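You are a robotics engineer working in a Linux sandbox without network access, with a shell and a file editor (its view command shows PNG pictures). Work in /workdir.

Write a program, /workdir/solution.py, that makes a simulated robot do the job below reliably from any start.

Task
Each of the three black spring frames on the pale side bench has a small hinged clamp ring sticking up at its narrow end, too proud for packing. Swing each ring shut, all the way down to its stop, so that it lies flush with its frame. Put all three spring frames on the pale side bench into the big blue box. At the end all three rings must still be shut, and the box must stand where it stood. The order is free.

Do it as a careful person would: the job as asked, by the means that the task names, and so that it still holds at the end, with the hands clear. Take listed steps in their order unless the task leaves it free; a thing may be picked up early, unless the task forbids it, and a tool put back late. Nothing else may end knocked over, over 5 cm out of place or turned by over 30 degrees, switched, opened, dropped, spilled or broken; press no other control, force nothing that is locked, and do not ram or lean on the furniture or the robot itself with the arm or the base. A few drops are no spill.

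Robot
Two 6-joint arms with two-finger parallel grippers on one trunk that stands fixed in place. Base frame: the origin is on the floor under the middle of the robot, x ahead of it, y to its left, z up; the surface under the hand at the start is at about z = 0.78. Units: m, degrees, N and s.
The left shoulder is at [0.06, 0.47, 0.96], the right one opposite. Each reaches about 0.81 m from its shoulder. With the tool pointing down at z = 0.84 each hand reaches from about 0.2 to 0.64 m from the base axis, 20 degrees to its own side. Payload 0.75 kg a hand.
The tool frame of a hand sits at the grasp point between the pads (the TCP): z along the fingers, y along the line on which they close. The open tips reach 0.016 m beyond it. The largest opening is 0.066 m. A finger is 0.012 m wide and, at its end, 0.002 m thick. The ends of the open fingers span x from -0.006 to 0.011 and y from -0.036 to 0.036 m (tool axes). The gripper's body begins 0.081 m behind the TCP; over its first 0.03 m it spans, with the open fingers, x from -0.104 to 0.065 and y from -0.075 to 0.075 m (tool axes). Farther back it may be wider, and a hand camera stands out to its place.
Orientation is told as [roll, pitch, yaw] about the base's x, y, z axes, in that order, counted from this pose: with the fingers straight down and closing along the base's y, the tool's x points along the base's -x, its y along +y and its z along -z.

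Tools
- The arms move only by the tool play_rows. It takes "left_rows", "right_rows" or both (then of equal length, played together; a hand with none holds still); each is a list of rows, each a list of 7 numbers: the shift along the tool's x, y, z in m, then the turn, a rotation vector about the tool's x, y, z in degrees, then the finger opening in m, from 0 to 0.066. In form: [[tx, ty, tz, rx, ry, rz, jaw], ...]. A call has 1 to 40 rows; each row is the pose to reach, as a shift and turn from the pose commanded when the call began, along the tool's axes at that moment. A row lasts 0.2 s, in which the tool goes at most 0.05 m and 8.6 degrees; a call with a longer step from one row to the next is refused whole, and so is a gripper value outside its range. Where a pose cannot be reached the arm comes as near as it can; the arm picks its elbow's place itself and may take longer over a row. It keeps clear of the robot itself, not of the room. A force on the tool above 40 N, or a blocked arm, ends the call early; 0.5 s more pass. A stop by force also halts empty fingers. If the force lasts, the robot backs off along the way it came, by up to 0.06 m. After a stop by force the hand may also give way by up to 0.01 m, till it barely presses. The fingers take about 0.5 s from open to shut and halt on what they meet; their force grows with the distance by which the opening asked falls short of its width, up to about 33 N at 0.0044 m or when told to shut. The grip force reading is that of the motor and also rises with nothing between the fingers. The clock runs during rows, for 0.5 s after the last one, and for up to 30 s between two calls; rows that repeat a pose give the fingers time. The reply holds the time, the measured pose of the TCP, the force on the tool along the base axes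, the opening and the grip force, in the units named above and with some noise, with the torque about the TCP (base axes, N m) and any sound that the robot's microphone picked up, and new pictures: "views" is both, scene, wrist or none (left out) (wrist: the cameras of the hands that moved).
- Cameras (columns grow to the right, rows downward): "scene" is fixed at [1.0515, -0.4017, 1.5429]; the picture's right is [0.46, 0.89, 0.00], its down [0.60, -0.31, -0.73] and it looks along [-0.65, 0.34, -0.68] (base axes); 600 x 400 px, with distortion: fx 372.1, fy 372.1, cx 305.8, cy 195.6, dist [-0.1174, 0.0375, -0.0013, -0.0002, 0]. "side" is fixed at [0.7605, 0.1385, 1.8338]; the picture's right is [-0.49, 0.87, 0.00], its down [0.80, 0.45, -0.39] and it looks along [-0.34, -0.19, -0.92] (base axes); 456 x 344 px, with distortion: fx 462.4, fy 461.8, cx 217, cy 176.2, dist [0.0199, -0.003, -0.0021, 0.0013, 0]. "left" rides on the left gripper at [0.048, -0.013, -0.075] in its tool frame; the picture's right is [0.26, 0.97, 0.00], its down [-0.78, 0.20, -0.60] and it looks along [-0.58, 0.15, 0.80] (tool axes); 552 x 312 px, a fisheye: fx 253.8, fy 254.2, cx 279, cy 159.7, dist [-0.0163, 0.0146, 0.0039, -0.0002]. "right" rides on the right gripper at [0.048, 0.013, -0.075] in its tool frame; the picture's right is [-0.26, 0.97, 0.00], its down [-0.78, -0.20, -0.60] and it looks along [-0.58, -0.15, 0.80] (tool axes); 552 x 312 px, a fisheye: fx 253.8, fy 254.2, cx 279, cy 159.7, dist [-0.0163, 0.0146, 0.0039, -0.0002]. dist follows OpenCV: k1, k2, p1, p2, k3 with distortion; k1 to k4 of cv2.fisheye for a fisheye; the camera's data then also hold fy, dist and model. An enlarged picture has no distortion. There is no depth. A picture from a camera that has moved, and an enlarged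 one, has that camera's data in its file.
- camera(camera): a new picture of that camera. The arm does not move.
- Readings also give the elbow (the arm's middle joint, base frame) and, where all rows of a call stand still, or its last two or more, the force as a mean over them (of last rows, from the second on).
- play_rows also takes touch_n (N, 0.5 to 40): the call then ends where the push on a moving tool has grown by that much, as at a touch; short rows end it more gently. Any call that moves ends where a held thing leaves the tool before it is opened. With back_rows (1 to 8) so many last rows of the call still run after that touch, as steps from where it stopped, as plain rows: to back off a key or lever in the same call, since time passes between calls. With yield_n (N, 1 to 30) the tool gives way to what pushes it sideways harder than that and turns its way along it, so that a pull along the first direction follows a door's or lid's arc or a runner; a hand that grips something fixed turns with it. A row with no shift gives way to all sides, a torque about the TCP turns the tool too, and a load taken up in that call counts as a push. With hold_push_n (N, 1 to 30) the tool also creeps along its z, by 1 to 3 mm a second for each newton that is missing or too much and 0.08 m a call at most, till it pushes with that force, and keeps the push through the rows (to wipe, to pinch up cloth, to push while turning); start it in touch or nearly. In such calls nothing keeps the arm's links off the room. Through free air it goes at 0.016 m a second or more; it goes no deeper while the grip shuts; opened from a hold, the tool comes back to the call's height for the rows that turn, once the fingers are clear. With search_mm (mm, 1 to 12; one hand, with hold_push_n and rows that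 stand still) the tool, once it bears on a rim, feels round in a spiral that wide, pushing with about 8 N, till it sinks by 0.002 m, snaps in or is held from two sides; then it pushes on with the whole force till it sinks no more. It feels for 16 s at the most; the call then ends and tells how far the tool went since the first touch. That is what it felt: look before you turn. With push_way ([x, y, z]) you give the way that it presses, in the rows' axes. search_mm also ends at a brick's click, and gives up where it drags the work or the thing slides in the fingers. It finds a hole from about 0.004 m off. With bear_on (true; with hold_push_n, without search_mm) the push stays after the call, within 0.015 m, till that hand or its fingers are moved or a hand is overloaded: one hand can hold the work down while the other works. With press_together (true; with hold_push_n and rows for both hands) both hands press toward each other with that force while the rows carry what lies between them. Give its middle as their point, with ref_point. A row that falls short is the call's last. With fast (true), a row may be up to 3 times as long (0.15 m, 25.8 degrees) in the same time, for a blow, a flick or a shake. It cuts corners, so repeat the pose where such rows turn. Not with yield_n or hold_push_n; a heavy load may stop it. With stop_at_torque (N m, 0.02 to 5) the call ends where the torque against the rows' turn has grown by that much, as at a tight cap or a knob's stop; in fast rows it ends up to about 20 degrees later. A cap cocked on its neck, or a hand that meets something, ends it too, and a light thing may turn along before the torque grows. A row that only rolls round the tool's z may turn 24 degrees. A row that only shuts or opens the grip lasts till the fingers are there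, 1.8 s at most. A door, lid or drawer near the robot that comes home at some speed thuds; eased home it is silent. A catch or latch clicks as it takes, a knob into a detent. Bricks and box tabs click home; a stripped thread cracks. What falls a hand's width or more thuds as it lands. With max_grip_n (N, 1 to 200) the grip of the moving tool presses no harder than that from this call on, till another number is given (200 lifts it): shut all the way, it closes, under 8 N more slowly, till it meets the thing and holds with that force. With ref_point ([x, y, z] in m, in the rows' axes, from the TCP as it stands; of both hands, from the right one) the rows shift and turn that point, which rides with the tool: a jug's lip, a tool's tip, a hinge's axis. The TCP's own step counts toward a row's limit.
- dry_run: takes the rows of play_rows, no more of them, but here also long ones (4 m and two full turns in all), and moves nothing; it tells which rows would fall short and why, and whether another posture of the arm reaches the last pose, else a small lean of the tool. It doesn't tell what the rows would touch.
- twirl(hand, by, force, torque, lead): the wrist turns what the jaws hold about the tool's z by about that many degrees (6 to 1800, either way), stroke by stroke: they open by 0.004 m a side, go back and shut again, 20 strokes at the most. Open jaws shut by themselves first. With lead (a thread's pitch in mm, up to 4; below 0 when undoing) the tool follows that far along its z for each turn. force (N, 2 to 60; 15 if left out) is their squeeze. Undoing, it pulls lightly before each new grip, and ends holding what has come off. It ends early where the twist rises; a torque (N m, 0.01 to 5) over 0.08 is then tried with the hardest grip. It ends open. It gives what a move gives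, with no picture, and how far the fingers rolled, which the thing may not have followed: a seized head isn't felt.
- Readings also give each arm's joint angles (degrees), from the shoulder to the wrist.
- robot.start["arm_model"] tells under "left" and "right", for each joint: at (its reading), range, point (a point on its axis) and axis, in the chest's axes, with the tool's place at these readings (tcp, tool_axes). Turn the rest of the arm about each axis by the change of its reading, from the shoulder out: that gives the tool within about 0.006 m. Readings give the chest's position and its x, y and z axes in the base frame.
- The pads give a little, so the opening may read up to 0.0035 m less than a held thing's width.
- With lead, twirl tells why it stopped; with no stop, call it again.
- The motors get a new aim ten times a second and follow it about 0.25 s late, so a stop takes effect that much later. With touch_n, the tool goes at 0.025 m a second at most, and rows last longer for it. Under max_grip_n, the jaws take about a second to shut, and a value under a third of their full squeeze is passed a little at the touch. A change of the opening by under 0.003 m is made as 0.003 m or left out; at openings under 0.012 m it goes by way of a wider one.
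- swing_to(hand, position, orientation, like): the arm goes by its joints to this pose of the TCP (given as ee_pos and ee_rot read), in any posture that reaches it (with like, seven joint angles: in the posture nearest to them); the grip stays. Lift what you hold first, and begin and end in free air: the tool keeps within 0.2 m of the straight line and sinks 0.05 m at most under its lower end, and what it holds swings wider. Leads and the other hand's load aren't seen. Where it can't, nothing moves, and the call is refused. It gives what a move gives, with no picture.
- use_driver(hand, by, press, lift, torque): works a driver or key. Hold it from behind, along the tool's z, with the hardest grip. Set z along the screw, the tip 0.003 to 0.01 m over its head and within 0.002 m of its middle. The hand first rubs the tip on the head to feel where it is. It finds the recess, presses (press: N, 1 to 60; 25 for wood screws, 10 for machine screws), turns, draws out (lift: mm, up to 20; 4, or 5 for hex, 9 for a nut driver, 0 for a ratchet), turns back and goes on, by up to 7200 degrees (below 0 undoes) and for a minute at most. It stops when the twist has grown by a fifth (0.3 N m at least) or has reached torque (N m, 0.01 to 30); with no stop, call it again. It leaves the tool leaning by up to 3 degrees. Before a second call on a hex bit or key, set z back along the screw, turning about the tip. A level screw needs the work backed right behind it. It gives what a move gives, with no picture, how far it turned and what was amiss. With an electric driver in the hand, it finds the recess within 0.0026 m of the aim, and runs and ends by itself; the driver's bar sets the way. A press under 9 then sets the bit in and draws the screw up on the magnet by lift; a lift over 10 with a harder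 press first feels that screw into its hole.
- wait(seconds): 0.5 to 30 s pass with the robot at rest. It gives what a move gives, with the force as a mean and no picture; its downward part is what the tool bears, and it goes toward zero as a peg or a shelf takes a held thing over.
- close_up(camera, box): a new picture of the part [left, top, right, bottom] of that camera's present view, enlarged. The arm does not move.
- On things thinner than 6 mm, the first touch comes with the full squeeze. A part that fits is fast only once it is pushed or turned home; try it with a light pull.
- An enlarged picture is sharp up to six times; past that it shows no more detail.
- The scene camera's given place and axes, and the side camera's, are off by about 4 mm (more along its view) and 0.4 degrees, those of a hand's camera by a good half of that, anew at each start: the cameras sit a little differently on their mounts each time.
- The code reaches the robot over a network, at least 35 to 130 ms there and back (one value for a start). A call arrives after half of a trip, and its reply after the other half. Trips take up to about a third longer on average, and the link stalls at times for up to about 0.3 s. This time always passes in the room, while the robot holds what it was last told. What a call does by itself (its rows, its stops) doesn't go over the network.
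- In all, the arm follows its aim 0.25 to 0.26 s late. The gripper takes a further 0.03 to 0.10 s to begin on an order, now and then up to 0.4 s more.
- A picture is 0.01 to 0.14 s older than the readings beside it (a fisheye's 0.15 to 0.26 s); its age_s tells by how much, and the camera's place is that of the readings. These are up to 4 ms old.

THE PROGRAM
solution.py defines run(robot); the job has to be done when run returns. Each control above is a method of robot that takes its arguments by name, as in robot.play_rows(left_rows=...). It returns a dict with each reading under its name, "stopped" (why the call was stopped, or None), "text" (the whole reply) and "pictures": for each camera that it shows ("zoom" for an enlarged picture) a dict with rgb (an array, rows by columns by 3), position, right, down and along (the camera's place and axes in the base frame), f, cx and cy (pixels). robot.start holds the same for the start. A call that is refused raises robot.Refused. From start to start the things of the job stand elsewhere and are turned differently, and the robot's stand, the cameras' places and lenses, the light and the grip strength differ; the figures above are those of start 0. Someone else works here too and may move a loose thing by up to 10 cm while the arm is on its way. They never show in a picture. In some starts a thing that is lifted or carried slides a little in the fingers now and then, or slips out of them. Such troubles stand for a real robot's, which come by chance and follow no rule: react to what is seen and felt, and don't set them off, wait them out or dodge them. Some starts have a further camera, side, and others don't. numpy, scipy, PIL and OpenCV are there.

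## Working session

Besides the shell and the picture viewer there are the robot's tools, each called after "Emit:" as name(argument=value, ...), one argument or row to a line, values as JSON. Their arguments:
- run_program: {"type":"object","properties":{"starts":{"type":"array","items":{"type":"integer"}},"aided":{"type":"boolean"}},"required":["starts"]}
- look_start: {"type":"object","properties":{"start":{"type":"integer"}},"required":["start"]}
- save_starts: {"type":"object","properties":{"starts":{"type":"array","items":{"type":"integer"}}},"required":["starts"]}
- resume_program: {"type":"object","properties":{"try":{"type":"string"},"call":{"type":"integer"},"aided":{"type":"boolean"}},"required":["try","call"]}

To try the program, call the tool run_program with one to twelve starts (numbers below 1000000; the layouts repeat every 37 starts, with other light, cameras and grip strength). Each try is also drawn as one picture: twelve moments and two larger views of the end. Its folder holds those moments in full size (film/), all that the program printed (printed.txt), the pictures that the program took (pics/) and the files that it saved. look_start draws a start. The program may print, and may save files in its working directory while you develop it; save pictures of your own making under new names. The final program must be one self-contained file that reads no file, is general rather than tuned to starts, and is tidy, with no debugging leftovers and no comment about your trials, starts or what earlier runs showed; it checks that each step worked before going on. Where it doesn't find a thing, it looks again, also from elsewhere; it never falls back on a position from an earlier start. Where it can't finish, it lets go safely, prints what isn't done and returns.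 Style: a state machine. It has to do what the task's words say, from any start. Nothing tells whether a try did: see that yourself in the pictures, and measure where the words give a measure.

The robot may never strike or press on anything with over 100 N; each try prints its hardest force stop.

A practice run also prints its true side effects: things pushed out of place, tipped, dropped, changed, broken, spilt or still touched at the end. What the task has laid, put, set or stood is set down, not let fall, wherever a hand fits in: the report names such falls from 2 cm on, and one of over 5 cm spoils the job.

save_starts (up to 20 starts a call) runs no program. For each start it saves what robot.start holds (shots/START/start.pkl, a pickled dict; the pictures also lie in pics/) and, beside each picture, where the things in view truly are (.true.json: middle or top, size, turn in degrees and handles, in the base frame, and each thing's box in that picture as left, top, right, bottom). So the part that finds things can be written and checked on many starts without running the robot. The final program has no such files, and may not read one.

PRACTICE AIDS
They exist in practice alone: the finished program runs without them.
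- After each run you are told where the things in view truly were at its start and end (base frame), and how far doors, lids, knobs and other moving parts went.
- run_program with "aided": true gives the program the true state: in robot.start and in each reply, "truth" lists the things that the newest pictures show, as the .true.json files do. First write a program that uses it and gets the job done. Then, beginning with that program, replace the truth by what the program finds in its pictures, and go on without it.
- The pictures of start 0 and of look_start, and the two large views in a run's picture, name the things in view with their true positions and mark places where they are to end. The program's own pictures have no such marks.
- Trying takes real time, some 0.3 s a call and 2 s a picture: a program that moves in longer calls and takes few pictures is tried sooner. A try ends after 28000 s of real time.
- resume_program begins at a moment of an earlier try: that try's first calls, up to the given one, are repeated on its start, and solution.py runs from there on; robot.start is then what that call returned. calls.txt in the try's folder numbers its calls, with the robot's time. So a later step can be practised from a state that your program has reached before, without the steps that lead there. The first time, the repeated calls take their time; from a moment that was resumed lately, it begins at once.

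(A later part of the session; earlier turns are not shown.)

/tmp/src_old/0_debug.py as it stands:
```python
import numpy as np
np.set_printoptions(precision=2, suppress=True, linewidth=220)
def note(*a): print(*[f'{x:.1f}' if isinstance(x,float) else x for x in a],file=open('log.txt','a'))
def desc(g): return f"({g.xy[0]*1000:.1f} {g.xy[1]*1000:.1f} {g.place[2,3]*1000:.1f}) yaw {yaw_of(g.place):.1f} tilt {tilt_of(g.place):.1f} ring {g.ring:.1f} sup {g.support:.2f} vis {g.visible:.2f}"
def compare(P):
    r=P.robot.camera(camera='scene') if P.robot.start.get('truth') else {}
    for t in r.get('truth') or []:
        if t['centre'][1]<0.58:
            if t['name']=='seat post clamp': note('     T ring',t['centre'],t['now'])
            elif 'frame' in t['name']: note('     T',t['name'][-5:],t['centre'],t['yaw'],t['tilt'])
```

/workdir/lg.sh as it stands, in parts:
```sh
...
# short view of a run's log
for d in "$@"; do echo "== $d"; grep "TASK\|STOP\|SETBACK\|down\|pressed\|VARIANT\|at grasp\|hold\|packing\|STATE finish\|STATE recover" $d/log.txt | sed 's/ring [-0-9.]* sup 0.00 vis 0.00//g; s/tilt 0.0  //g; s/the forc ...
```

```bash
cd /workdir && for s in 2 8 10 11 12 31 25; do echo "== $s"; grep -B3 -A1 "STOP\|SETBACK" runs/023_start$s/log.txt | grep -v "  T " | sed 's/the force on the tool passed its limit//; s/(the readings are from after the stop); the commanded pose is now the measured one//' | cut -c1-210; done
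```

```text
== 2
  sight (293.3 344.7 780.8) yaw -11.6 tilt 0.2 ring -1.7 sup 0.88 vis 0.51 | was (292.4 345.1 780.0) yaw -11.7 tilt 0.0 ring -1.7 sup 0.00 vis 0.00
   taken (293.3 344.7 780.8) yaw -11.6 tilt 0.2 ring -1.7 sup 0.88 vis 0.51 surprise 3.1 [-0.77 -0.03  0.14  2.95  0.78  4.01  1.15 -1.13  0.77 -0.04  0.1   0.01]
STOP 123.5 stopped in row 6 (left hand):  at 44 N  [-0.1, -1.9, -1.2] [-16.75  -8.16 136.25  -2.99  49.64 -99.8 ] [0 1 1 1 0 0]
  pressed 0.0 [ 2.25 -1.59  1.  ] depth 8.1 [1.1, -0.1, -1.5]
--
  way right 7 rows, clear 71.5 elbow 70.0
  sight (315.0 -76.3 781.0) yaw 11.3 tilt 0.0 ring -0.5 sup 0.95 vis 0.98 | was (310.4 -79.3 780.0) yaw 11.4 tilt 0.0 ring 85.0 sup 0.00 vis 0.00
SETBACK the frame is not where it was
STATE recover 223.0 wall 340 cpu 53 at 00:41:52
--
  sight (342.6 130.6 779.9) yaw -78.8 tilt 0.6 ring 0.0 sup 0.81 vis 0.87 | was (342.1 130.1 780.0) yaw -79.5 tilt 0.0 ring 0.0 sup 0.00 vis 0.00
   taken (342.6 130.6 779.9) yaw -78.8 tilt 0.6 ring 0.0 sup 0.81 vis 0.87 surprise 6.2 [-0.7  -0.41  0.54  2.95  0.6   3.99  0.9  -1.43  0.87 -0.13  0.23  0.01]
  at grasp [  0.82 -22.24  70.5 ]
STOP 302.2 stopped in row 5 (left hand): the held thing left the tool; the commanded pose is now the measured one [-0.6, 2.7, -0.4] [ -67.6    18.89  107.01   41.77   54.17 -110.9 ] [1 0 0 0 1 1]
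SETBACK the arm was stopped on its way
STATE recover 303.1 wall 455 cpu 71 at 00:43:46
== 8
  box watch (649.7 -37.8 771.9) yaw 90.4 tilt 0.9 ring 0.0 sup 0.71 vis 0.89 | was (650.6 -38.9 773.2) yaw 90.1 tilt 0.5 ring 0.0 sup 0.00 vis 0.00
STATE lower 242.9 wall 372 cpu 57 at 00:42:00
  way left 12 rows, clear 11.0 elbow 27.3
STOP 247.7 stopped in row 13 (left hand):  at 40 N  [8.3, -7.3, 0.9] [-36.39  64.92  29.97  -1.27  40.27   4.31] [1 1 1 0 1 1]
   lag left 1 [1 0 0 0 0 0] [-36.44  64.93  26.29  -0.83  41.23   3.5 ] [ 0.02  0.21 -0.8   0.33  0.47 -0.4 ] miss [ 2.1  -0.63  7.36] [-0.3, 1.1, -13.6]
  hold 0 (662.0 8.9 824.5) yaw -130.5 tilt 0.5 ring 0.2 sup 0.69 vis 0.66 in hand [ 3.11 -0.13 -3.6  -0.9   0.51 -0.14] 48.1
STOP 251.3 stopped in row 2 (left hand):  at 40 N  [-1.3, -0.1, -2.9] [-36.4   64.9   27.7   -0.91  40.56   3.49] [1 1 1 0 0 1]
--
  hold 15 (377.8 -210.3 816.2) yaw 94.2 tilt 18.9 ring 1.5 sup 0.85 vis 0.69 in hand [ 5.57 -2.39  2.6   6.03 16.46 -0.23] 49.6
STATE lower 386.4 wall 581 cpu 88 at 00:45:29
  way right 22 rows, clear 17.0 elbow 92.8
STOP 390.7 stopped in row 7 (right hand): the held thing left the tool; the commanded pose is now the measured one [-1.1, -0.6, 0.1] [  40.19   14.34   97.38   10.72   74.85 -124.91] [0 1 1 0 0 1]
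SETBACK the arm was stopped on its way
STATE recover 391.4 wall 593 cpu 89 at 00:45:41
== 10
  sight (321.9 372.0 780.5) yaw 87.6 tilt 0.1 ring 85.9 sup 0.82 vis 0.46 | was (322.0 371.6 780.0) yaw 87.6 tilt 0.0 ring 86.0 sup 0.00 vis 0.00
   taken (321.9 372.0 780.5) yaw 87.6 tilt 0.1 ring 85.9 sup 0.82 vis 0.46 surprise 1.1 [-0.84 -0.12 -0.36  1.33 -0.49 -4.72 -0.57 -0.33 -1.11 -0.13 -0.17 -0.01]
STOP 157.7 stopped in row 20 (left hand):  at 40 N  [-2.3, 0.9, 0.2] [-19.89  -3.35 132.03  -5.37  62.61 -11.45] [0 1 1 0 0 0]
  pressed 85.0 [-0.67 -6.76  2.25] depth 6.7 [2.5, -0.9, -1.0]
--
  sight (324.3 371.4 779.9) yaw 87.5 tilt 0.0 ring -4.0 sup 0.86 vis 0.44 | was (323.7 371.2 780.0) yaw 87.6 tilt 0.0 ring -4.0 sup 0.00 vis 0.00
   taken (324.3 371.4 779.9) yaw 87.5 tilt 0.0 ring -4.0 sup 0.86 vis 0.44 surprise 0.8 [-0.85 -0.1  -0.32  1.32 -0.52 -4.7  -0.51 -0.43 -1.33 -0.15 -0.19 -0.01]
STOP 173.2 stopped in row 5 (left hand):  at 43 N  [0.1, 0.2, 14.5] [-23.67 -11.55 139.94  -0.85  51.7  -18.24] [0 1 1 1 0 0]
  pressed 0.0 [-0.8  -3.11  2.24] depth 7.7 [-1.7, -1.9, -0.6]
== 11
  sight (313.0 379.0 780.2) yaw 128.8 tilt 0.2 ring 1.0 sup 0.87 vis 0.43 | was (312.8 378.7 780.0) yaw 128.7 tilt 0.0 ring 1.0 sup 0.00 vis 0.00
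   taken (313.0 379.0 780.2) yaw 128.8 tilt 0.2 ring 1.0 sup 0.87 vis 0.43 surprise 0.9 [-0.77  0.14 -0.38  1.02 -2.14 -2.66 -0.14 -0.01 -2.27 -0.1  -0.1  -0.  ]
STOP 175.2 stopped in row 6 (left hand):  at 43 N  [2.7, -0.9, 9.6] [-28.95  -9.55 137.79  -0.64  52.85 113.74] [0 1 1 1 0 0]
  pressed 0.0 [-2.7  -3.53  1.87] depth 7.9 [1.6, 1.2, -0.7]
== 12
  hold 0 (386.5 118.2 812.6) yaw 146.6 tilt 1.2 ring 1.7 sup 0.78 vis 0.70 in hand [ 2.66  1.01 -1.53 -0.04  0.43 -0.02] 48.6
STATE carry 333.5 wall 488 cpu 77 at 00:43:32
  way left 30 rows, clear 12.2 elbow 32.1
STOP 336.5 stopped in row 5 (left hand): the held thing left the tool; the commanded pose is now the measured one [-4.5, 1.7, -1.3] [-31.93  30.28  76.38 -43.82  74.87 103.16] [1 1 0 1 0 0]
SETBACK the arm was stopped on its way
STATE recover 337.4 wall 510 cpu 77 at 00:43:53
--
  sight (705.3 79.4 785.3) yaw -124.7 tilt 0.1 ring 1.9 sup 0.74 vis 0.82 | was (705.0 79.3 787.0) yaw -124.7 tilt 0.0 ring 1.9 sup 0.00 vis 0.00
   taken (705.3 79.4 785.3) yaw -124.7 tilt 0.1 ring 1.9 sup 0.74 vis 0.82 surprise 8.2 [ 1.88 -0.41  0.13 -4.4   0.45 -2.23  0.32 -0.11  0.15  0.   -0.34 -0.  ]
  way left 23 rows, clear 7.3 elbow 31.8
STOP 412.4 stopped in row 8 (left hand):  at 40 N  [-25.8, 17.3, 0.5] [-32.31  60.42  33.26   6.85  36.95   1.86] [1 0 1 0 1 0]
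STATE choose 417.9 wall 920 cpu 96 at 00:50:44
--
  sight (353.6 -98.1 780.5) yaw -28.0 tilt 0.3 ring 0.7 sup 0.87 vis 0.84 | was (353.4 -98.3 780.0) yaw -28.0 tilt 0.0 ring 0.7 sup 0.00 vis 0.00
   taken (353.6 -98.1 780.5) yaw -28.0 tilt 0.3 ring 0.7 sup 0.87 vis 0.84 surprise 1.7 [-0.72 -0.15 -0.17  2.6  -0.29  2.31 -0.68 -0.44  4.54 -0.14 -0.    0.  ]
  at grasp [ -1.34 -11.17  74.4 ]
STOP 441.0 stopped in row 5 (right hand): the held thing left the tool; the commanded pose is now the measured one [3.1, 3.5, 0.8] [ 52.09  25.27  87.51  -2.08  66.65 -13.5 ] [0 0 0 1 1 0]
SETBACK the arm was stopped on its way
STATE recover 441.9 wall 959 cpu 104 at 00:51:23
== 31
  sight (295.5 407.3 779.9) yaw 84.4 tilt 0.2 ring 85.1 sup 0.88 vis 0.38 | was (295.3 407.4 780.0) yaw 84.5 tilt 0.0 ring 85.1 sup 0.00 vis 0.00
   taken (295.5 407.3 779.9) yaw 84.4 tilt 0.2 ring 85.1 sup 0.88 vis 0.38 surprise 0.4 [-0.36  0.24  0.06 -0.93 -2.64 -1.77  0.33  1.39 -0.53 -0.17  0.02 -0.  ]
STOP 147.6 stopped in row 20 (left hand):  at 42 N  [1.0, 1.4, 0.9] [-14.73  -9.96 139.09  -1.12  64.16  -6.74] [0 1 1 0 0 0]
  pressed 85.0 [-0.14 -5.42  0.42] depth 6.1 [0.8, -1.0, -0.1]
--
  sight (295.5 407.0 780.3) yaw 84.4 tilt 0.1 ring 1.9 sup 0.92 vis 0.37 | was (295.4 407.4 780.0) yaw 84.5 tilt 0.0 ring 1.9 sup 0.00 vis 0.00
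   taken (295.5 407.0 780.3) yaw 84.4 tilt 0.1 ring 1.9 sup 0.92 vis 0.37 surprise 0.7 [-0.34  0.13  0.16 -0.94 -2.62 -1.78  0.43  1.39 -0.29 -0.18  0.   -0.  ]
STOP 164.0 stopped in row 5 (left hand):  at 45 N  [1.7, 1.0, 1.1] [-17.02 -19.49 146.84   0.99  53.9  -10.4 ] [0 1 1 1 0 0]
  pressed 0.0 [-1.37 -4.37  0.65] depth 7.0 [-5.6, 3.2, -4.5]
== 25
  sight (425.7 166.8 798.9) yaw 79.7 tilt 4.6 ring 86.0 sup 0.04 vis 0.48 | was (411.9 169.1 780.0) yaw 83.2 tilt 0.0 ring 86.0 sup 0.00 vis 0.00
   taken (467.3 206.4 780.6) yaw 81.4 tilt 0.4 ring 85.3 sup 0.94 vis 0.39 surprise 2.1 [ 0.01  0.26 -0.58 -3.32  1.42  1.1  -3.25  1.23  0.39 -0.13 -0.25 -0.  ]
SETBACK the frame has been moved
STATE recover 141.0 wall 228 cpu 39 at 00:39:10
```

```bash
cd /workdir && ls && wc -l src/*.py && cat build.sh && cat lg.sh && cat src/0_debug.py src/a_geom.py
```

```text
__pycache__
an1.py
an2.py
an3.py
an4.py
an5.py
an6.py
an7.py
an8.py
an9.py
ba.py
build.sh
bx0.py
bx1.py
cal2.pkl
cal5.pkl
calx2.pkl
calx5.pkl
cams_ba.pkl
dev.py
ex1.py
ex10.py
ex11.py
ex12.py
ex2.py
ex3.py
ex4.py
ex5.py
ex6.py
ex7.py
ex8.py
ex9.py
exlib.py
exlimit.py
fit1.py
fit2.pkl
fit2.py
fit3.pkl
fit3.py
fit4.pkl
fit4.py
g1.py
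kf1.py
lg.sh
lib0.py
log.txt
mont.py
pack1.py
pics
pl0.py
pl1.py
pl2.py
pl3.py
reach1.py
reach2.py
runs
shots
solution.py
src
start0
summ.py
t1.py
tile.py
truth.py
v
   17 src/0_debug.py
  163 src/a_geom.py
  274 src/b_vision.py
   85 src/c_box.py
   66 src/d_arm.py
   97 src/d_survey.py
  149 src/e_control.py
  198 src/f_room.py
  140 src/g_plan.py
  478 src/h_job.py
 1667 total
#!/bin/bash
cd /workdir && cat src/*.py "$@" > solution.py && python -m py_compile solution.py && wc -l solution.py
#!/bin/bash
# short view of a run's log
for d in "$@"; do echo "== $d"; grep "TASK\|STOP\|SETBACK\|down\|pressed\|VARIANT\|at grasp\|hold\|packing\|STATE finish\|STATE recover" $d/log.txt | sed 's/ring [-0-9.]* sup 0.00 vis 0.00//g; s/tilt 0.0  //g; s/the force on the tool passed its limit//; s/(the readings are from after the stop); the commanded pose is now the measured one//; s/ring -[0-9.]* //' | cut -c1-${W:-170}; done
import numpy as np, time as _t
np.set_printoptions(precision=2, suppress=True, linewidth=220)
_T0=_t.time()
def note(*a): print(*[f'{x:.1f}' if isinstance(x,float) else x for x in a],file=open('log.txt','a'))
def clock(): return f"wall {_t.time()-_T0:.0f} cpu {_t.process_time():.0f} at {_t.strftime('%H:%M:%S')}"
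def desc(g): return f"({g.xy[0]*1000:.1f} {g.xy[1]*1000:.1f} {g.place[2,3]*1000:.1f}) yaw {yaw_of(g.place):.1f} tilt {tilt_of(g.place):.1f} ring {g.ring:.1f} sup {g.support:.2f} vis {g.visible:.2f}"
_N=[0]
def true_things(r):
    out=''
    for t in r.get('truth') or []:
        if t['centre'][1]<0.58:
            c=' '.join(f'{1000*v:.0f}' for v in t['centre'])
            if t['name']=='seat post clamp': out+=f" ring {t['now']}|"
            elif 'frame' in t['name']: out+=f" {t['name'][-3:]} {c} y{t['yaw']:.0f} t{t['tilt']}|"
    if out==_N[0]: return 'same'
    _N[0]=out
    return out
import itertools
from contextlib import suppress
from dataclasses import dataclass, field
from functools import cached_property

import cv2
import numpy as np
from scipy.interpolate import PchipInterpolator
from scipy.linalg import block_diag
from scipy.ndimage import map_coordinates
from scipy.spatial import ConvexHull, cKDTree
from scipy.spatial.transform import Rotation

MM = 0.001
BENCH_Z = 0.78
TOOL_DOWN = np.diag([-1.0, 1.0, -1.0])


# ---------------------------------------------------------------- poses

def pose(position=(0, 0, 0), rotation=np.eye(3)):
    """A 4 x 4 pose, or an array of them."""
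    matrix = np.zeros((*np.broadcast_shapes(np.shape(position)[:-1], rotation.shape[:-2]), 4, 4))
    matrix[..., :3, :3], matrix[..., :3, 3], matrix[..., 3, 3] = rotation, position, 1
    return matrix


def about(axis, radians):
    """The rotation about axis 0, 1 or 2 for one angle or an array of them."""
    i, j = (axis + 1) % 3, (axis + 2) % 3
    matrix = np.zeros((*np.shape(radians), 3, 3))
    matrix[..., axis, axis] = 1
    matrix[..., i, i] = matrix[..., j, j] = np.cos(radians)
    matrix[..., j, i], matrix[..., i, j] = np.sin(radians), -np.sin(radians)
    return matrix


def turn(axes, degrees):
    return Rotation.from_euler(axes, degrees, degrees=True).as_matrix()


def upright(x, y, yaw, z=BENCH_Z):
    return pose(np.stack(np.broadcast_arrays(x, y, z), axis=-1), about(2, np.radians(yaw)))


def inverse(matrix):
    return np.linalg.inv(matrix)


def apply(matrix, points):
    """Points carried by one pose, or by each of an array of poses."""
    origin = matrix[:3, 3] if matrix.ndim == 2 else matrix[..., None, :3, 3]
    return np.asarray(points) @ np.swapaxes(matrix[..., :3, :3], -1, -2) + origin


def raised(matrix, height):
    return pose((0, 0, height)) @ matrix


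def rotation_vector(rotation):
    return Rotation.from_matrix(rotation).as_rotvec(degrees=True)


def from_vector(degrees):
    return Rotation.from_rotvec(degrees, degrees=True).as_matrix()


def yaw_of(matrix):
    return np.degrees(np.arctan2(matrix[..., 1, 0] - matrix[..., 0, 1], matrix[..., 0, 0] + matrix[..., 1, 1]))


def tilt_of(matrix):
    return np.degrees(np.arccos(np.clip(matrix[..., 2, 2], -1, 1)))


def wrap(degrees):
    return (degrees + 180) % 360 - 180


def gap(a, b):
    """Distance and angle between two poses."""
    return (np.linalg.norm(a[:3, 3] - b[:3, 3]),
            np.linalg.norm(rotation_vector(a[:3, :3].T @ b[:3, :3])))


def blend(a, b, share):
    change = rotation_vector(a[:3, :3].T @ b[:3, :3])
    return pose(a[:3, 3] + share * (b[:3, 3] - a[:3, 3]), a[:3, :3] @ from_vector(share * change))


def polyline(corners, spacing):
    corners = np.asarray(corners, float)
    return np.vstack([np.linspace(a, b, int(np.linalg.norm(b - a) / spacing) + 2)
                      for a, b in zip(corners, corners[1:])])


# ---------------------------------------------------------------- the spring frame
# Its own axes: x along the hinge, y toward the narrow end, z up from its feet.
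# The shape is a union of small spheres, rows of (x, y, z, radius).

PIVOT = np.array([0.0, 14.0, 74.0]) * MM
RING_UP = 85.0
SPRINGS = np.array([[33.1, 59.3], [-33.1, 59.3], [55.1, -59.1], [-55.1, -59.1]]) * MM
SPRING_PHASES = (141, 316, 90, 267)
COIL_TURNS = (0, 0.5, 0.75, 1, 1.25, 1.5, 2, 2.5, 3, 3.25, 3.5, 3.75, 4, 4.5)
COIL_RADII = (5.9, 5.9, 8.0, 13.5, 17.7, 19.6, 21.1, 21.4, 20.9, 19.4, 15.6, 8.9, 5.9, 5.7)
COIL_HEIGHTS = (1.0, 1.0, 1.0, 2.8, 6.0, 11.0, 22.6, 34.9, 46.6, 51.8, 55.4, 57.1, 56.5, 55.6)
RAIL = np.array([[47.0, -62.0, 64.1], [23.6, -38.7, 67.7], [22.6, -13.8, 70.8],
                 [22.8, 32.5, 70.4], [25.8, 58.2, 61.6]])


def spheres(centres, radius):
    return np.c_[centres, np.full(len(centres), radius)] * MM


def circle(radius, start=0, end=360, spacing=1.5):
    angles = np.radians(np.arange(start, end, np.degrees(spacing / radius)))
    return radius * np.c_[np.cos(angles), np.sin(angles)]


def body_shape():
    parts = []
    turns = np.linspace(0, COIL_TURNS[-1], 300)
    radii = PchipInterpolator(COIL_TURNS, COIL_RADII)(turns)
    heights = PchipInterpolator(COIL_TURNS, COIL_HEIGHTS)(turns)
    for (x, y), phase in zip(SPRINGS / MM, SPRING_PHASES):
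        angles = 2 * np.pi * turns + np.radians(phase)
        parts.append(spheres(np.c_[x + radii * np.cos(angles), y + radii * np.sin(angles), heights], 2))
        for radius, z in ((8.0, 64.1), (4.0, 65.5), (4.5, 60.0)):
            cap = circle(radius) + (x, y)
            parts.append(spheres(np.c_[cap, np.full(len(cap), z)], 2))
    across = np.linspace(-1, 1, 70)
    parts.append(spheres(np.c_[47 * across, 10.9 * across ** 2 - 66, np.full(70, 59.6)], 2))
    parts.append(spheres(polyline([(-29, 64.2, 60.6), (29, 64.2, 60.6)], 1.5), 2))
    parts.append(spheres(polyline([(-38, 14, 74), (38, 14, 74)], 2), 4))
    for side in (-1, 1):
        parts.append(spheres(polyline(RAIL * (side, 1, 1), 1.5), 2.8))
        for x in (21.5, 23.9):
            parts.append(spheres(polyline([(side * x, -5, 70.7), (side * x, 29, 70.5)], 2), 4))
        for x, radius in ((14.5, 11.8), (17.5, 11.8), (20.5, 11.8), (23.5, 11.8), (26.5, 11.8),
                          (28.5, 9.5), (31, 5.3), (33.5, 5.3), (36, 5.3), (39.2, 1.9)):
            disc = circle(radius, spacing=2) + PIVOT[1:] / MM
            parts.append(spheres(np.c_[np.full(len(disc), side * x), disc], 2))
    return np.vstack(parts)


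def ring_shape():
    """The shut ring, counted from the pivot."""
    band = circle(13.9, -55, 235, 1.2) + (0, 21.6)
    lugs = polyline([(9.3, -8), (9.3, 10)], 1.5)
    outline = np.vstack([band, lugs, lugs * (-1, 1)])
    return np.vstack([spheres(np.c_[outline, np.full(len(outline), z)], 1)
                      for z in np.linspace(-9.3, 9.3, 13)])


BODY, RING = body_shape(), ring_shape()
RADII = np.r_[BODY[:, 3], RING[:, 3]]
RADIUS_GROUPS = [np.flatnonzero(RADII == radius) for radius in np.unique(RADII)]


def frame_points(ring_angle):
    return np.vstack([BODY[:, :3], RING[:, :3] @ turn("x", ring_angle).T + PIVOT])
```

```bash
cd /workdir && cat src/b_vision.py
```

```text
# ---------------------------------------------------------------- pictures

class View:
    """One picture with its camera."""

    def __init__(self, picture):
        self.rgb = np.asarray(picture["rgb"])
        self.size = np.array(self.rgb.shape[1::-1])
        self.pose = pose(picture["position"], np.c_[picture["right"], picture["down"], picture["along"]])
        self.focal = np.array([picture["f"], picture.get("fy", picture["f"])])
        self.centre = np.array([picture["cx"], picture["cy"]])
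        self.fisheye = picture.get("model") == "fisheye"
        self.dist = picture.get("dist", np.zeros(5))

    def project(self, points):
        """Pixels of these points, and the pixels per metre at each."""
        local = (np.atleast_2d(points) - self.pose[:3, 3]) @ self.pose[:3, :3]
        distance = np.linalg.norm(local, axis=1)
        if self.fisheye:
            off_axis = np.hypot(local[:, 0], local[:, 1]) + 1e-12
            angle = np.arctan2(off_axis, local[:, 2])
            bent = angle * np.polyval([*self.dist[3::-1], 1], np.minimum(angle, 1.6) ** 2)
            flat = local[:, :2] * (bent / off_axis)[:, None]
            scale = self.focal[0] / distance
        else:
            depth = np.maximum(local[:, 2], 1e-3)
            x, y = local[:, 0] / depth, local[:, 1] / depth
            k1, k2, p1, p2, k3 = self.dist
            r2 = np.minimum(x * x + y * y, 2.0)
            gain = 1 + r2 * (k1 + r2 * (k2 + r2 * k3))
            flat = np.c_[x * gain + 2 * p1 * x * y + p2 * (r2 + 2 * x * x),
                         y * gain + p1 * (r2 + 2 * y * y) + 2 * p2 * x * y]
            scale = self.focal[0] * np.sqrt(distance / depth) / depth
        return flat * self.focal + self.centre, scale

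    def shows(self, pixels, border=0):
        return np.all((pixels >= border) & (pixels <= self.size - 1 - border), axis=1)

    def sample(self, image, pixels, outside=0.0):
        values = np.full(len(pixels), outside, np.float32)
        seen = self.shows(pixels)
        columns, rows = np.round(pixels[seen]).astype(int).T
        values[seen] = image[rows, columns]
        return values

    @cached_property
    def brightness(self):
        return cv2.GaussianBlur(self.rgb.max(axis=2).astype(np.float32), (0, 0), 0.6)

    def darkness(self, width):
        """How much darker than its surroundings each thin thing is (0 to 1), and where that tells."""
        width = int(np.clip(width, 7, 121)) | 1
        kernel = cv2.getStructuringElement(cv2.MORPH_ELLIPSE, (width, width))
        ground = cv2.morphologyEx(self.brightness, cv2.MORPH_CLOSE, kernel)
        lit = ground > 0.45 * np.percentile(ground, 85)
        return np.clip((1 - self.brightness / (ground + 1)) / 0.6, 0, 1) * lit, lit

    @cached_property
    def edges(self):
        """Sub-pixel outline points of dark things, with normals toward the bright side."""
        window = np.ones((7, 7), np.uint8)
        high, low = cv2.dilate(self.brightness, window), cv2.erode(self.brightness, window)
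        level = self.brightness - (high + low) / 2
        strong = (low < 0.6 * high) & (high - low > 0.2 * np.percentile(self.brightness, 85))
        return crossings(level, strong, self.brightness)

    @cached_property
    def blueness(self):
        """Excess of blue over green with the colour cast taken out, and that as a share of both."""
        _, green, blue = cv2.split(cv2.GaussianBlur(self.rgb.astype(np.float32), (0, 0), 0.8))
        pale = green >= np.percentile(green, 90)
        green *= np.clip(np.median(blue[pale] / (green[pale] + 1)), 0.8, 1.12)
        return blue - green, (blue - green) / (blue + green + 16)

    @cached_property
    def blue_edges(self):
        """Sub-pixel outline points of blue things, with normals toward the blue side."""
        excess, share = self.blueness
        window = np.ones((7, 7), np.uint8)
        level = excess - (cv2.dilate(excess, window) + cv2.erode(excess, window)) / 2
        return crossings(level, (cv2.dilate(share, window) > 0.11) & (cv2.erode(share, window) < 0.06), excess)


def crossings(level, allowed, image):
    """Where level changes sign, and the direction in which image rises there."""
    slope = np.dstack([cv2.Sobel(image, cv2.CV_32F, 1, 0), cv2.Sobel(image, cv2.CV_32F, 0, 1)])
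    points, normals = [], []
    for step, here, there in (((0, 1), level[:-1, :-1], level[1:, :-1]),
                              ((1, 0), level[:-1, :-1], level[:-1, 1:])):
        rows, columns = np.nonzero((here * there < 0) & allowed[:-1, :-1])
        share = here[rows, columns] / (here[rows, columns] - there[rows, columns])
        points.append(np.c_[columns, rows] + share[:, None] * step)
        normals.append(slope[rows, columns] + slope[rows + step[1], columns + step[0]])
    normals = np.vstack(normals)
    return np.vstack(points), normals / (np.linalg.norm(normals, axis=1, keepdims=True) + 1e-9)


MIDDLE = np.array([0, 0, 0.05])


def nudged(place, change):
    """A thing's pose shifted by change[:3] and turned by change[3:6] about its middle."""
    centre = apply(place, MIDDLE)
    rotation = from_vector(change[3:6])
    return pose(centre + change[:3] - rotation @ centre, rotation) @ place


def change_between(a, b):
    return np.r_[apply(b, MIDDLE) - apply(a, MIDDLE), rotation_vector(b[:3, :3] @ a[:3, :3].T)]


def fitting_step(slopes, error, gate, change, freedom):
    """A robust Gauss-Newton step, and the covariance that the picture leaves of the pose."""
    weighted = slopes / (1 + (2 * error / gate) ** 2)
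    firmness = weighted @ slopes.T
    step = np.linalg.solve(firmness / gate ** 2 + np.diag(freedom ** -2.0),
                           weighted @ error / gate ** 2 + change / freedom ** 2)
    vague = np.diag(np.repeat([0.3, 60], 3) ** -2.0)
    return step, np.linalg.inv(firmness[:6, :6] * min(1, 100 / (len(error) + 1)) + vague)


# ---------------------------------------------------------------- finding frames

FREE_FIT = np.array([0.03, 0.03, 0.03, 6, 6, 10, 20])
KNOWN_RING_FIT = np.array([0.03, 0.03, 0.03, 6, 6, 10, 0.1])
STANDING_FIT = np.array([0.03, 0.03, 0.002, 0.3, 0.3, 10, 20])
PROBES = BODY[np.unique(np.round(BODY[:, :3] / 0.008), axis=0, return_index=True)[1], :3]


@dataclass
class Sighting:
    place: np.ndarray
    ring: float
    support: float = 0.0    # share of the visible outline that lies on an edge of the picture
    visible: float = 0.0    # share of the outline that can be seen at all
    spread: np.ndarray = None

    @property
    def xy(self):
        return apply(self.place, PIVOT * (0, 0, 1))[:2]

    @property
    def sure(self):
        return self.support > 0.5 and self.visible > 0.25


def search_frames(view, low, high, count, floor=BENCH_Z):
    """The likeliest poses of standing frames whose middles lie between two corners."""
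    pitch, rim, layer = 0.003, 36, 0.008
    xs, ys = (np.arange(a - rim * pitch, b + rim * pitch, pitch) for a, b in zip(low, high))
    grid = np.stack(np.meshgrid(xs, ys, indexing="ij"), axis=-1).reshape(-1, 2)
    nearest = np.clip(view.pose[:2, 3], low, high)
    dark, _ = view.darkness(0.04 * view.project([*nearest, floor + 0.07])[1][0])
    layers = []
    for z in np.arange(0, 0.092, layer):
        pixels, _ = view.project(np.c_[grid, np.full(len(grid), floor + z)])
        plan = view.sample(dark, pixels).reshape(len(xs), len(ys))
        layers.append(cv2.GaussianBlur(plan, (0, 0), 0.9) - 0.9 * cv2.GaussianBlur(plan, (0, 0), 6))
    shape = np.array([len(xs), len(ys)]) - 2 * rim
    best, best_yaw = np.full(shape, -1.0, np.float32), np.zeros(shape)
    for yaw in range(0, 360, 5):
        cells = np.round(PROBES @ turn("z", yaw).T / (pitch, pitch, layer)).astype(int) + (rim, rim, 0)
        score = np.zeros(shape, np.float32)
        for i, j, k in cells:
            score += layers[k][i:i + shape[0], j:j + shape[1]]
        best_yaw[score > best] = yaw
        best = np.maximum(best, score)
    found = []
    for _ in range(count):
        i, j = np.unravel_index(np.argmax(best), shape)
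        if best[i, j] < 0.04 * len(PROBES):
            break
        found.append(upright(xs[i + rim], ys[j + rim], best_yaw[i, j], floor))
        best[max(i - 8, 0):i + 9, max(j - 8, 0):j + 9] = -1
    return found


def nearest_spheres(pixels, radii, points):
    """For each point its distance from the frame's outline and the sphere that forms it there."""
    distance, index = np.full(len(points), np.inf), np.zeros(len(points), int)
    for group in RADIUS_GROUPS:
        reach, member = cKDTree(pixels[group]).query(points)
        reach -= radii[group[member]]
        closer = reach < distance
        distance[closer], index[closer] = reach[closer], group[member[closer]]
    return distance, index


def silhouette(view, place, ring, part=slice(None)):
    pixels, scale = view.project(apply(place, frame_points(ring)[part]))
    mask = np.zeros(view.rgb.shape[:2], np.uint8)
    seen = view.shows(pixels, -20)
    for (u, v), radius in zip(np.round(pixels[seen] * 16), (scale * RADII[part])[seen] * 16):
        cv2.circle(mask, (int(u), int(v)), int(radius), 1, -1, cv2.LINE_8, 4)
    return mask


def fit_frame(view, place, ring, freedom=FREE_FIT, gates=(8, 8, 6, 6, 5, 4, 4, 3, 3, 2, 2, 1.5, 1.5, 1.2)):
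    """Moves the model till its outline lies on the picture's edges."""
    def model(change, index=slice(None)):
        local = frame_points(ring + change[6])[index]
        pixels, scale = view.project(apply(nudged(place, change), local))
        return pixels, scale * RADII[index]

    change, steps = np.zeros(7), np.diag([1e-4] * 3 + [0.05] * 4)
    pixels, _ = model(change)
    per_mm = view.project(apply(place, MIDDLE))[1][0] * MM
    points, normals = view.edges
    near = cKDTree(pixels[::5]).query(points)[0] < 20 * per_mm
    thin = max(1, near.sum() // 2000)
    points, normals = points[near][::thin], normals[near][::thin]
    if len(points) < 60:
        return Sighting(place, ring)
    for gate in gates:
        gate = max(gate * per_mm, 1.2)
        pixels, radii = model(change)
        error, index = nearest_spheres(pixels, radii, points)
        outward = points - pixels[index]
        facing = np.sum(outward * normals, axis=1) > 0.5 * np.linalg.norm(outward, axis=1)
        used = facing & (np.abs(error) < gate)
        error, index, targets = error[used], index[used], points[used]
        slopes = []
        for step in steps:
            pixels, radii = model(change + step, index)
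            slopes.append((np.linalg.norm(targets - pixels, axis=1) - radii - error) / step.sum())
        step, spread = fitting_step(np.array(slopes), error, gate, change, freedom)
        change -= 1.3 * step
    place, ring = nudged(place, change), ring + change[6]
    return Sighting(place, ring, *judge(view, place, ring), spread)


def judge(view, place, ring):
    mask = silhouette(view, place, ring).astype(np.float32)
    soft = cv2.GaussianBlur(mask, (0, 0), 0.7)
    outline, inward = crossings(soft - 0.5, np.ones(mask.shape, bool), soft)
    pixels, scale = view.project(apply(place, PROBES))
    _, lit = view.darkness(0.04 * scale.mean())
    clear = view.sample(cv2.erode(lit.astype(np.uint8), np.ones((5, 5))), outline) > 0
    points, normals = view.edges
    if clear.sum() < 60 or not len(points):
        return 0.0, 0.0
    distance, index = cKDTree(points).query(outline[clear])
    met = (distance < max(1.3, 0.8 * MM * scale.mean())) & (np.sum(normals[index] * inward[clear], axis=1) < -0.5)
    return met.mean(), clear.mean() * view.shows(pixels).mean()


def ring_angle(view, place):
    """The ring's angle that best explains the dark pixels round the hinge."""
    dark, lit = view.darkness(0.05 * view.project(apply(place, PIVOT))[1][0])
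    evidence = (dark - 0.5) * lit * (1 - silhouette(view, place, 0, slice(len(BODY))))
    angles = np.arange(-4, 105, 6.0)
    scores = [np.sum(evidence * silhouette(view, place, angle, slice(len(BODY), None))) for angle in angles]
    return angles[np.argmax(scores)]


def sight_frame(view, guess, ring):
    """Pose and ring angle of a frame that is within a centimetre or so of the guess."""
    rough = fit_frame(view, guess, ring)
    if rough.support < 0.35:
        return rough
    return fit_frame(view, rough.place, ring_angle(view, rough.place), FREE_FIT, (3, 2, 2, 1.5, 1.5, 1.2, 1, 1))


def sight_frames(view, low, high, count, floor=BENCH_Z):
    """All frames that this picture shows between two corners, the surest first."""
    found = []
    for guess in search_frames(view, low, high, 3 * count + 1, floor):
        if len(found) < count and all(np.linalg.norm(guess[:2, 3] - other.xy) > 0.08 for other in found):
            sighting = sight_frame(view, guess, RING_UP)
            if sighting.sure and sighting.support > 0.7:
                found.append(sighting)
    return found
```

```bash
cd /workdir && cat src/c_box.py src/d_arm.py src/d_survey.py
```

```text
# ---------------------------------------------------------------- finding the box
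# Its own axes: x along the long sides, z up from the bench.

BOX_OUTER, BOX_INNER, BOX_BASE = np.array([[0.2, 0.15], [0.185, 0.135], [0.184, 0.134]])
BOX_FLOOR, BOX_LIP, BOX_RIM = 0.007, 0.168, 0.18
CORNERS = np.array([[1, 1], [-1, 1], [-1, -1], [1, -1], [1, 1]])


def box_loop(half, z, corner=0.0):
    """Points along the four level edges at this height, and the direction of the edge at each."""
    points, ways = [], []
    for a, b in zip(CORNERS * half, CORNERS[1:] * half):
        way = (b - a) / np.linalg.norm(b - a)
        points.append(polyline([a + corner * way, b - corner * way], 0.004))
        ways.append(np.tile(way, (len(points[-1]), 1)))
    points, ways = np.vstack(points), np.vstack(ways)
    return np.c_[points, np.full(len(points), z)], np.c_[ways, np.zeros(len(ways))]


BOX_LOOPS = ((BOX_OUTER, BOX_RIM), (BOX_OUTER, BOX_LIP), (BOX_BASE, 0.0))
BOX_EDGES, BOX_WAYS = map(np.vstack, zip(*(box_loop(half, z, 0.025) for half, z in BOX_LOOPS)))


def search_box(view):
    """The pose in which the box's rim and base cover the most blue."""
    pitch, rim = 0.006, 44
    xs, ys = np.arange(0.15, 1.15, pitch), np.arange(-0.75, 0.75, pitch)
    grid = np.stack(np.meshgrid(xs, ys, indexing="ij"), axis=-1).reshape(-1, 2)
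    blue = np.clip(view.blueness[1] / 0.06 - 1, -1, 1)
    best, found = 0.3, None
    plans = [view.sample(blue, view.project(np.c_[grid, np.full(len(grid), BENCH_Z + z)])[0])
             .reshape(len(xs), len(ys)) for z in (BOX_RIM, 0)]
    for yaw in range(0, 180, 3):
        score = 0
        for plan, half in zip(plans, (BOX_OUTER, BOX_BASE)):
            cells = np.round(box_loop(half - pitch, 0)[0] @ turn("z", yaw).T / pitch).astype(int) + rim
            kernel = np.zeros((2 * rim + 1, 2 * rim + 1), np.float32)
            kernel[cells[:, 0], cells[:, 1]] = 1
            score += cv2.filter2D(plan, -1, kernel / kernel.sum() / 2, borderType=cv2.BORDER_CONSTANT)
        if score.max() > best:
            i, j = np.unravel_index(np.argmax(score), score.shape)
            best, found = score.max(), upright(xs[i], ys[j], yaw)
    return found


def box_outline(view, place):
    """Those of the box's edge points that lie on its outline in this picture, with inward normals."""
    mask = np.zeros(view.rgb.shape[:2], np.uint8)
    for half, z in (*BOX_LOOPS, *((BOX_BASE, z) for z in np.arange(0.004, BOX_LIP, 0.008))):
        pixels, _ = view.project(apply(place, box_loop(half, z)[0]))
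        cv2.fillPoly(mask, [np.round(pixels * 16).astype(np.int32)], 1, cv2.LINE_8, 4)
    pixels, _ = view.project(apply(place, BOX_EDGES))
    along = view.project(apply(place, BOX_EDGES + MM * BOX_WAYS))[0] - pixels
    normals = along[:, ::-1] * (1, -1) / np.linalg.norm(along, axis=1, keepdims=True)
    side = view.sample(mask, pixels + 1.6 * normals) - view.sample(mask, pixels - 1.6 * normals)
    kept = (side != 0) & view.shows(pixels, 4)
    return BOX_EDGES[kept], (normals * side[:, None])[kept]


def sight_box(view, place, freedom=FREE_FIT[:6], gates=(25, 20, 15, 10, 7, 5, 3, 2, 2)):
    """Moves the box's model till its outline lies on the picture's blue edges."""
    points, normals = view.blue_edges
    if len(points) < 100:
        return Sighting(place, 0)
    tree = cKDTree(np.c_[points, 25 * normals])
    change, steps = np.zeros(6), np.diag([1e-4] * 3 + [0.05] * 3)
    for gate in gates:
        model, inward = box_outline(view, nudged(place, change))
        if len(model) < 30:
            return Sighting(place, 0)
        pixels, scale = view.project(apply(nudged(place, change), model))
        gate = max(gate * MM * scale.mean(), 1.2)
        index = tree.query(np.c_[pixels, 25 * inward])[1]
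        used = (np.linalg.norm(pixels - points[index], axis=1) < gate + 1) & \
               (np.sum(inward * normals[index], axis=1) > 0.9)
        error = np.sum((pixels - points[index]) * inward, axis=1)
        slopes = np.array([np.sum((view.project(apply(nudged(place, change + step), model))[0] - pixels) * inward,
                                  axis=1) / step.sum() for step in steps])
        step, spread = fitting_step(slopes[:, used], error[used], gate, change, freedom)
        change -= step
    bare = view.sample(view.blueness[1], pixels + 4 * inward) > 0.06
    hidden = ~bare & (view.sample(view.brightness, pixels + 4 * inward) < 0.45 * np.percentile(view.brightness, 90))
    return Sighting(nudged(place, change), 0, used.sum() / max((~hidden).sum(), 1), (~hidden).sum() / 350, 4 * spread)

# ---------------------------------------------------------------- the arms

OPEN = 0.066
ELBOW_OFFSET = 11.23
JOINT_HIGH = np.array([120, 66, 165, 150, 121, 168])
JOINT_LOW = np.array([-120, -60, 46, -150, 14, -168])
LIFTING_LOW = np.array([-120, -60, 57, -150, 14, -168])      # to lift a frame
STRETCHED_LOW = np.array([-120, -60, 23, -150, 14, -168])    # only to reach into the box


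def slack(joints, low=JOINT_LOW):
    """How many degrees the joints keep from their limits."""
    return np.minimum(joints - low, JOINT_HIGH - joints).min(axis=-1)


class Linkage:
    """Kinematics of one arm. Joints: swing, shoulder, elbow, forearm roll, wrist bend, wrist roll.
    Each truly stands at its reading plus its offset."""

    def __init__(self, model, chest, offsets=np.zeros(6)):
        self.offsets = offsets
        shoulder, elbow, wrist = (np.array(model["point"][k]) for k in (1, 3, 5))
        self.shoulder = shoulder + chest
        self.upper = np.linalg.norm(elbow - shoulder)
        self.fore = np.linalg.norm(wrist - elbow)
        self.hand = np.linalg.norm(model["tcp"] - wrist)

    def solve(self, tools):
        """The joints for one tool pose or an array of them; out of reach, the elbow is beyond its limit."""
        axes = tools[..., :3, :3]
        x, y, z = np.moveaxis(tools[..., :3, 3] - self.hand * axes[..., 2] - self.shoulder, -1, 0)
        bend = (x * x + y * y + z * z - self.upper ** 2 - self.fore ** 2) / (2 * self.upper * self.fore)
        bend = np.maximum(np.arccos(np.clip(bend, -1, 1)), np.radians(STRETCHED_LOW[2] - ELBOW_OFFSET - 4))
        lean = np.arctan2(np.hypot(x, y), z) - np.arctan2(self.fore * np.sin(bend),
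                                                          self.upper + self.fore * np.cos(bend))
        swing = np.arctan2(y, x)
        wrist = np.swapaxes(about(2, swing) @ about(1, lean + bend), -1, -2) @ axes
        joints = np.degrees(np.stack([swing, lean, bend, np.arctan2(wrist[..., 1, 2], wrist[..., 0, 2]),
                                      np.arccos(np.clip(wrist[..., 2, 2], -1, 1)),
                                      np.arctan2(wrist[..., 2, 1], -wrist[..., 2, 0])], axis=-1))
        return joints + (0, -ELBOW_OFFSET, ELBOW_OFFSET, 0, 0, 0) - self.offsets

    def chain(self, joints):
        """Poses of forearm and wrist, both at the wrist's axis, and of the tool."""
        swing, shoulder, elbow, roll, bend, spin = np.moveaxis(np.radians(joints + self.offsets), -1, 0)
        upper = about(2, swing) @ about(1, shoulder + np.radians(ELBOW_OFFSET))
        fore = about(2, swing) @ about(1, shoulder + elbow) @ about(2, roll)
        wrist = fore @ about(1, bend)
        centre = self.shoulder + self.upper * upper[..., 2] + self.fore * fore[..., 2]
        return (pose(centre, fore), pose(centre, wrist),
                pose(centre + self.hand * wrist[..., 2], wrist @ about(2, spin)))

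    def tool(self, joints):
        return self.chain(joints)[2]

    def with_shoulder(self, joints, shoulder, point):
        """Nearly the same posture at another shoulder angle, with a point in the tool's axes kept in place."""
        marks = point + np.vstack([np.zeros(3), 0.01 * np.eye(3), -0.01 * np.eye(3)])
        wanted, steps = apply(self.tool(joints), marks), np.delete(np.eye(6), 1, axis=0)
        joints = np.r_[joints[0], shoulder, joints[2:]]
        for _ in range(3):
            misses = apply(self.tool(np.vstack([joints, joints + 0.1 * steps])), marks) - wanted
            slopes = (misses[1:] - misses[0]).reshape(5, -1) / 0.1
            joints -= np.linalg.lstsq(slopes.T, misses[0].ravel(), rcond=None)[0] @ steps
        return joints


# ---------------------------------------------------------------- where things truly are

ARM_ERRORS = np.r_[1, 0.8, 0.8, 3, 2, 5, np.full(3, 2.5 * MM), np.full(3, 0.2)]
SIGHT_ERRORS = np.repeat([0.5 * MM, 0.25], 3)
ROUGH, LOST = np.array([0.01, 0.01, 3]), np.array([0.1, 0.1, 60])


class Survey:
    """A Kalman filter over each arm's errors (joint offsets, camera mount) and each thing's x, y, yaw."""

    def __init__(self):
        self.state, self.spread = np.zeros(0), np.zeros((0, 0))

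    def enter(self, errors):
        index = len(self.state) + np.arange(len(errors))
        self.state = np.r_[self.state, np.zeros(len(errors))]
        self.spread = np.pad(self.spread, (0, len(errors)))
        self.loosen(index, errors)
        return index

    def loosen(self, index, errors):
        self.spread[index, index] += errors ** 2

    def weigh(self, index, misfit, noise):
        """Takes in a misfit, a function of these states, unless it is too unlikely."""
        start, prior = self.state[index], self.spread[np.ix_(index, index)]
        steps, guess = np.diag(np.sqrt(np.diag(prior)) / 100), start
        for _ in range(3):
            error = misfit(guess)
            slopes = np.array([(misfit(guess + step) - error) / step.sum() for step in steps]).T
            error -= slopes @ (guess - start)
            weight = np.linalg.inv(slopes @ prior @ slopes.T + noise)
            gain = self.spread[:, index] @ slopes.T @ weight
            guess = start - gain[index] @ error
        self.surprise = error @ weight @ error
        if self.surprise > 30:
            return False
        self.state -= gain @ error
        self.spread -= gain @ slopes @ self.spread[index]
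        self.spread = (self.spread + self.spread.T) / 2
        return True


class Thing:
    """Something that stands upright at a known height."""

    def __init__(self, survey, place, errors):
        self.survey, self.index, self.z = survey, survey.enter(errors), BENCH_Z
        survey.state[self.index] = *place[:2, 3], yaw_of(place)

    @property
    def place(self):
        return upright(*self.survey.state[self.index], self.z)

    def moved_to(self, place):
        self.survey.loosen(self.index, LOST)
        self.survey.state[self.index], self.z = (*place[:2, 3], yaw_of(place)), place[2, 3]

    def seen(self, view, sighting):
        """Takes in a sighting by a hand's camera; tells whether it fits a standing thing."""
        def misfit(state):
            expected = view.pose @ inverse(view.camera_for(state[:-3])) @ upright(*state[-3:], self.z)
            return change_between(expected, sighting.place)

        distance = gap(view.pose, sighting.place)[0]
        noise = sighting.spread + np.diag(SIGHT_ERRORS ** 2) * max(1, distance / 0.25) ** 2
        index = np.r_[view.index, self.index]
        if self.survey.weigh(index, misfit, noise):
            return True
        self.survey.loosen(self.index, LOST)
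        return self.survey.weigh(index, misfit, noise) or self.survey.weigh(index, misfit, 16 * noise)


class Frame(Thing):
    def __init__(self, survey, place):
        super().__init__(survey, place, LOST)
        self.ring, self.presses, self.shut = RING_UP, 0, False
        self.boxed, self.bare = False, False    # bare: in the box, with nothing on top


class HandView(View):
    """A picture of a hand's camera, placed as the survey has it."""

    def __init__(self, picture, arm):
        super().__init__(picture)
        self.index, self.linkage, self.joints = arm.index, arm.as_read, arm.joints
        self.mount = inverse(self.linkage.tool(self.joints)) @ self.pose
        self.survey = arm.survey
        self.refresh()

    def camera_for(self, errors):
        return self.linkage.tool(self.joints + errors[:6]) @ pose(errors[6:9], from_vector(errors[9:])) @ self.mount

    def refresh(self):
        self.pose = self.camera_for(self.survey.state[self.index])
```

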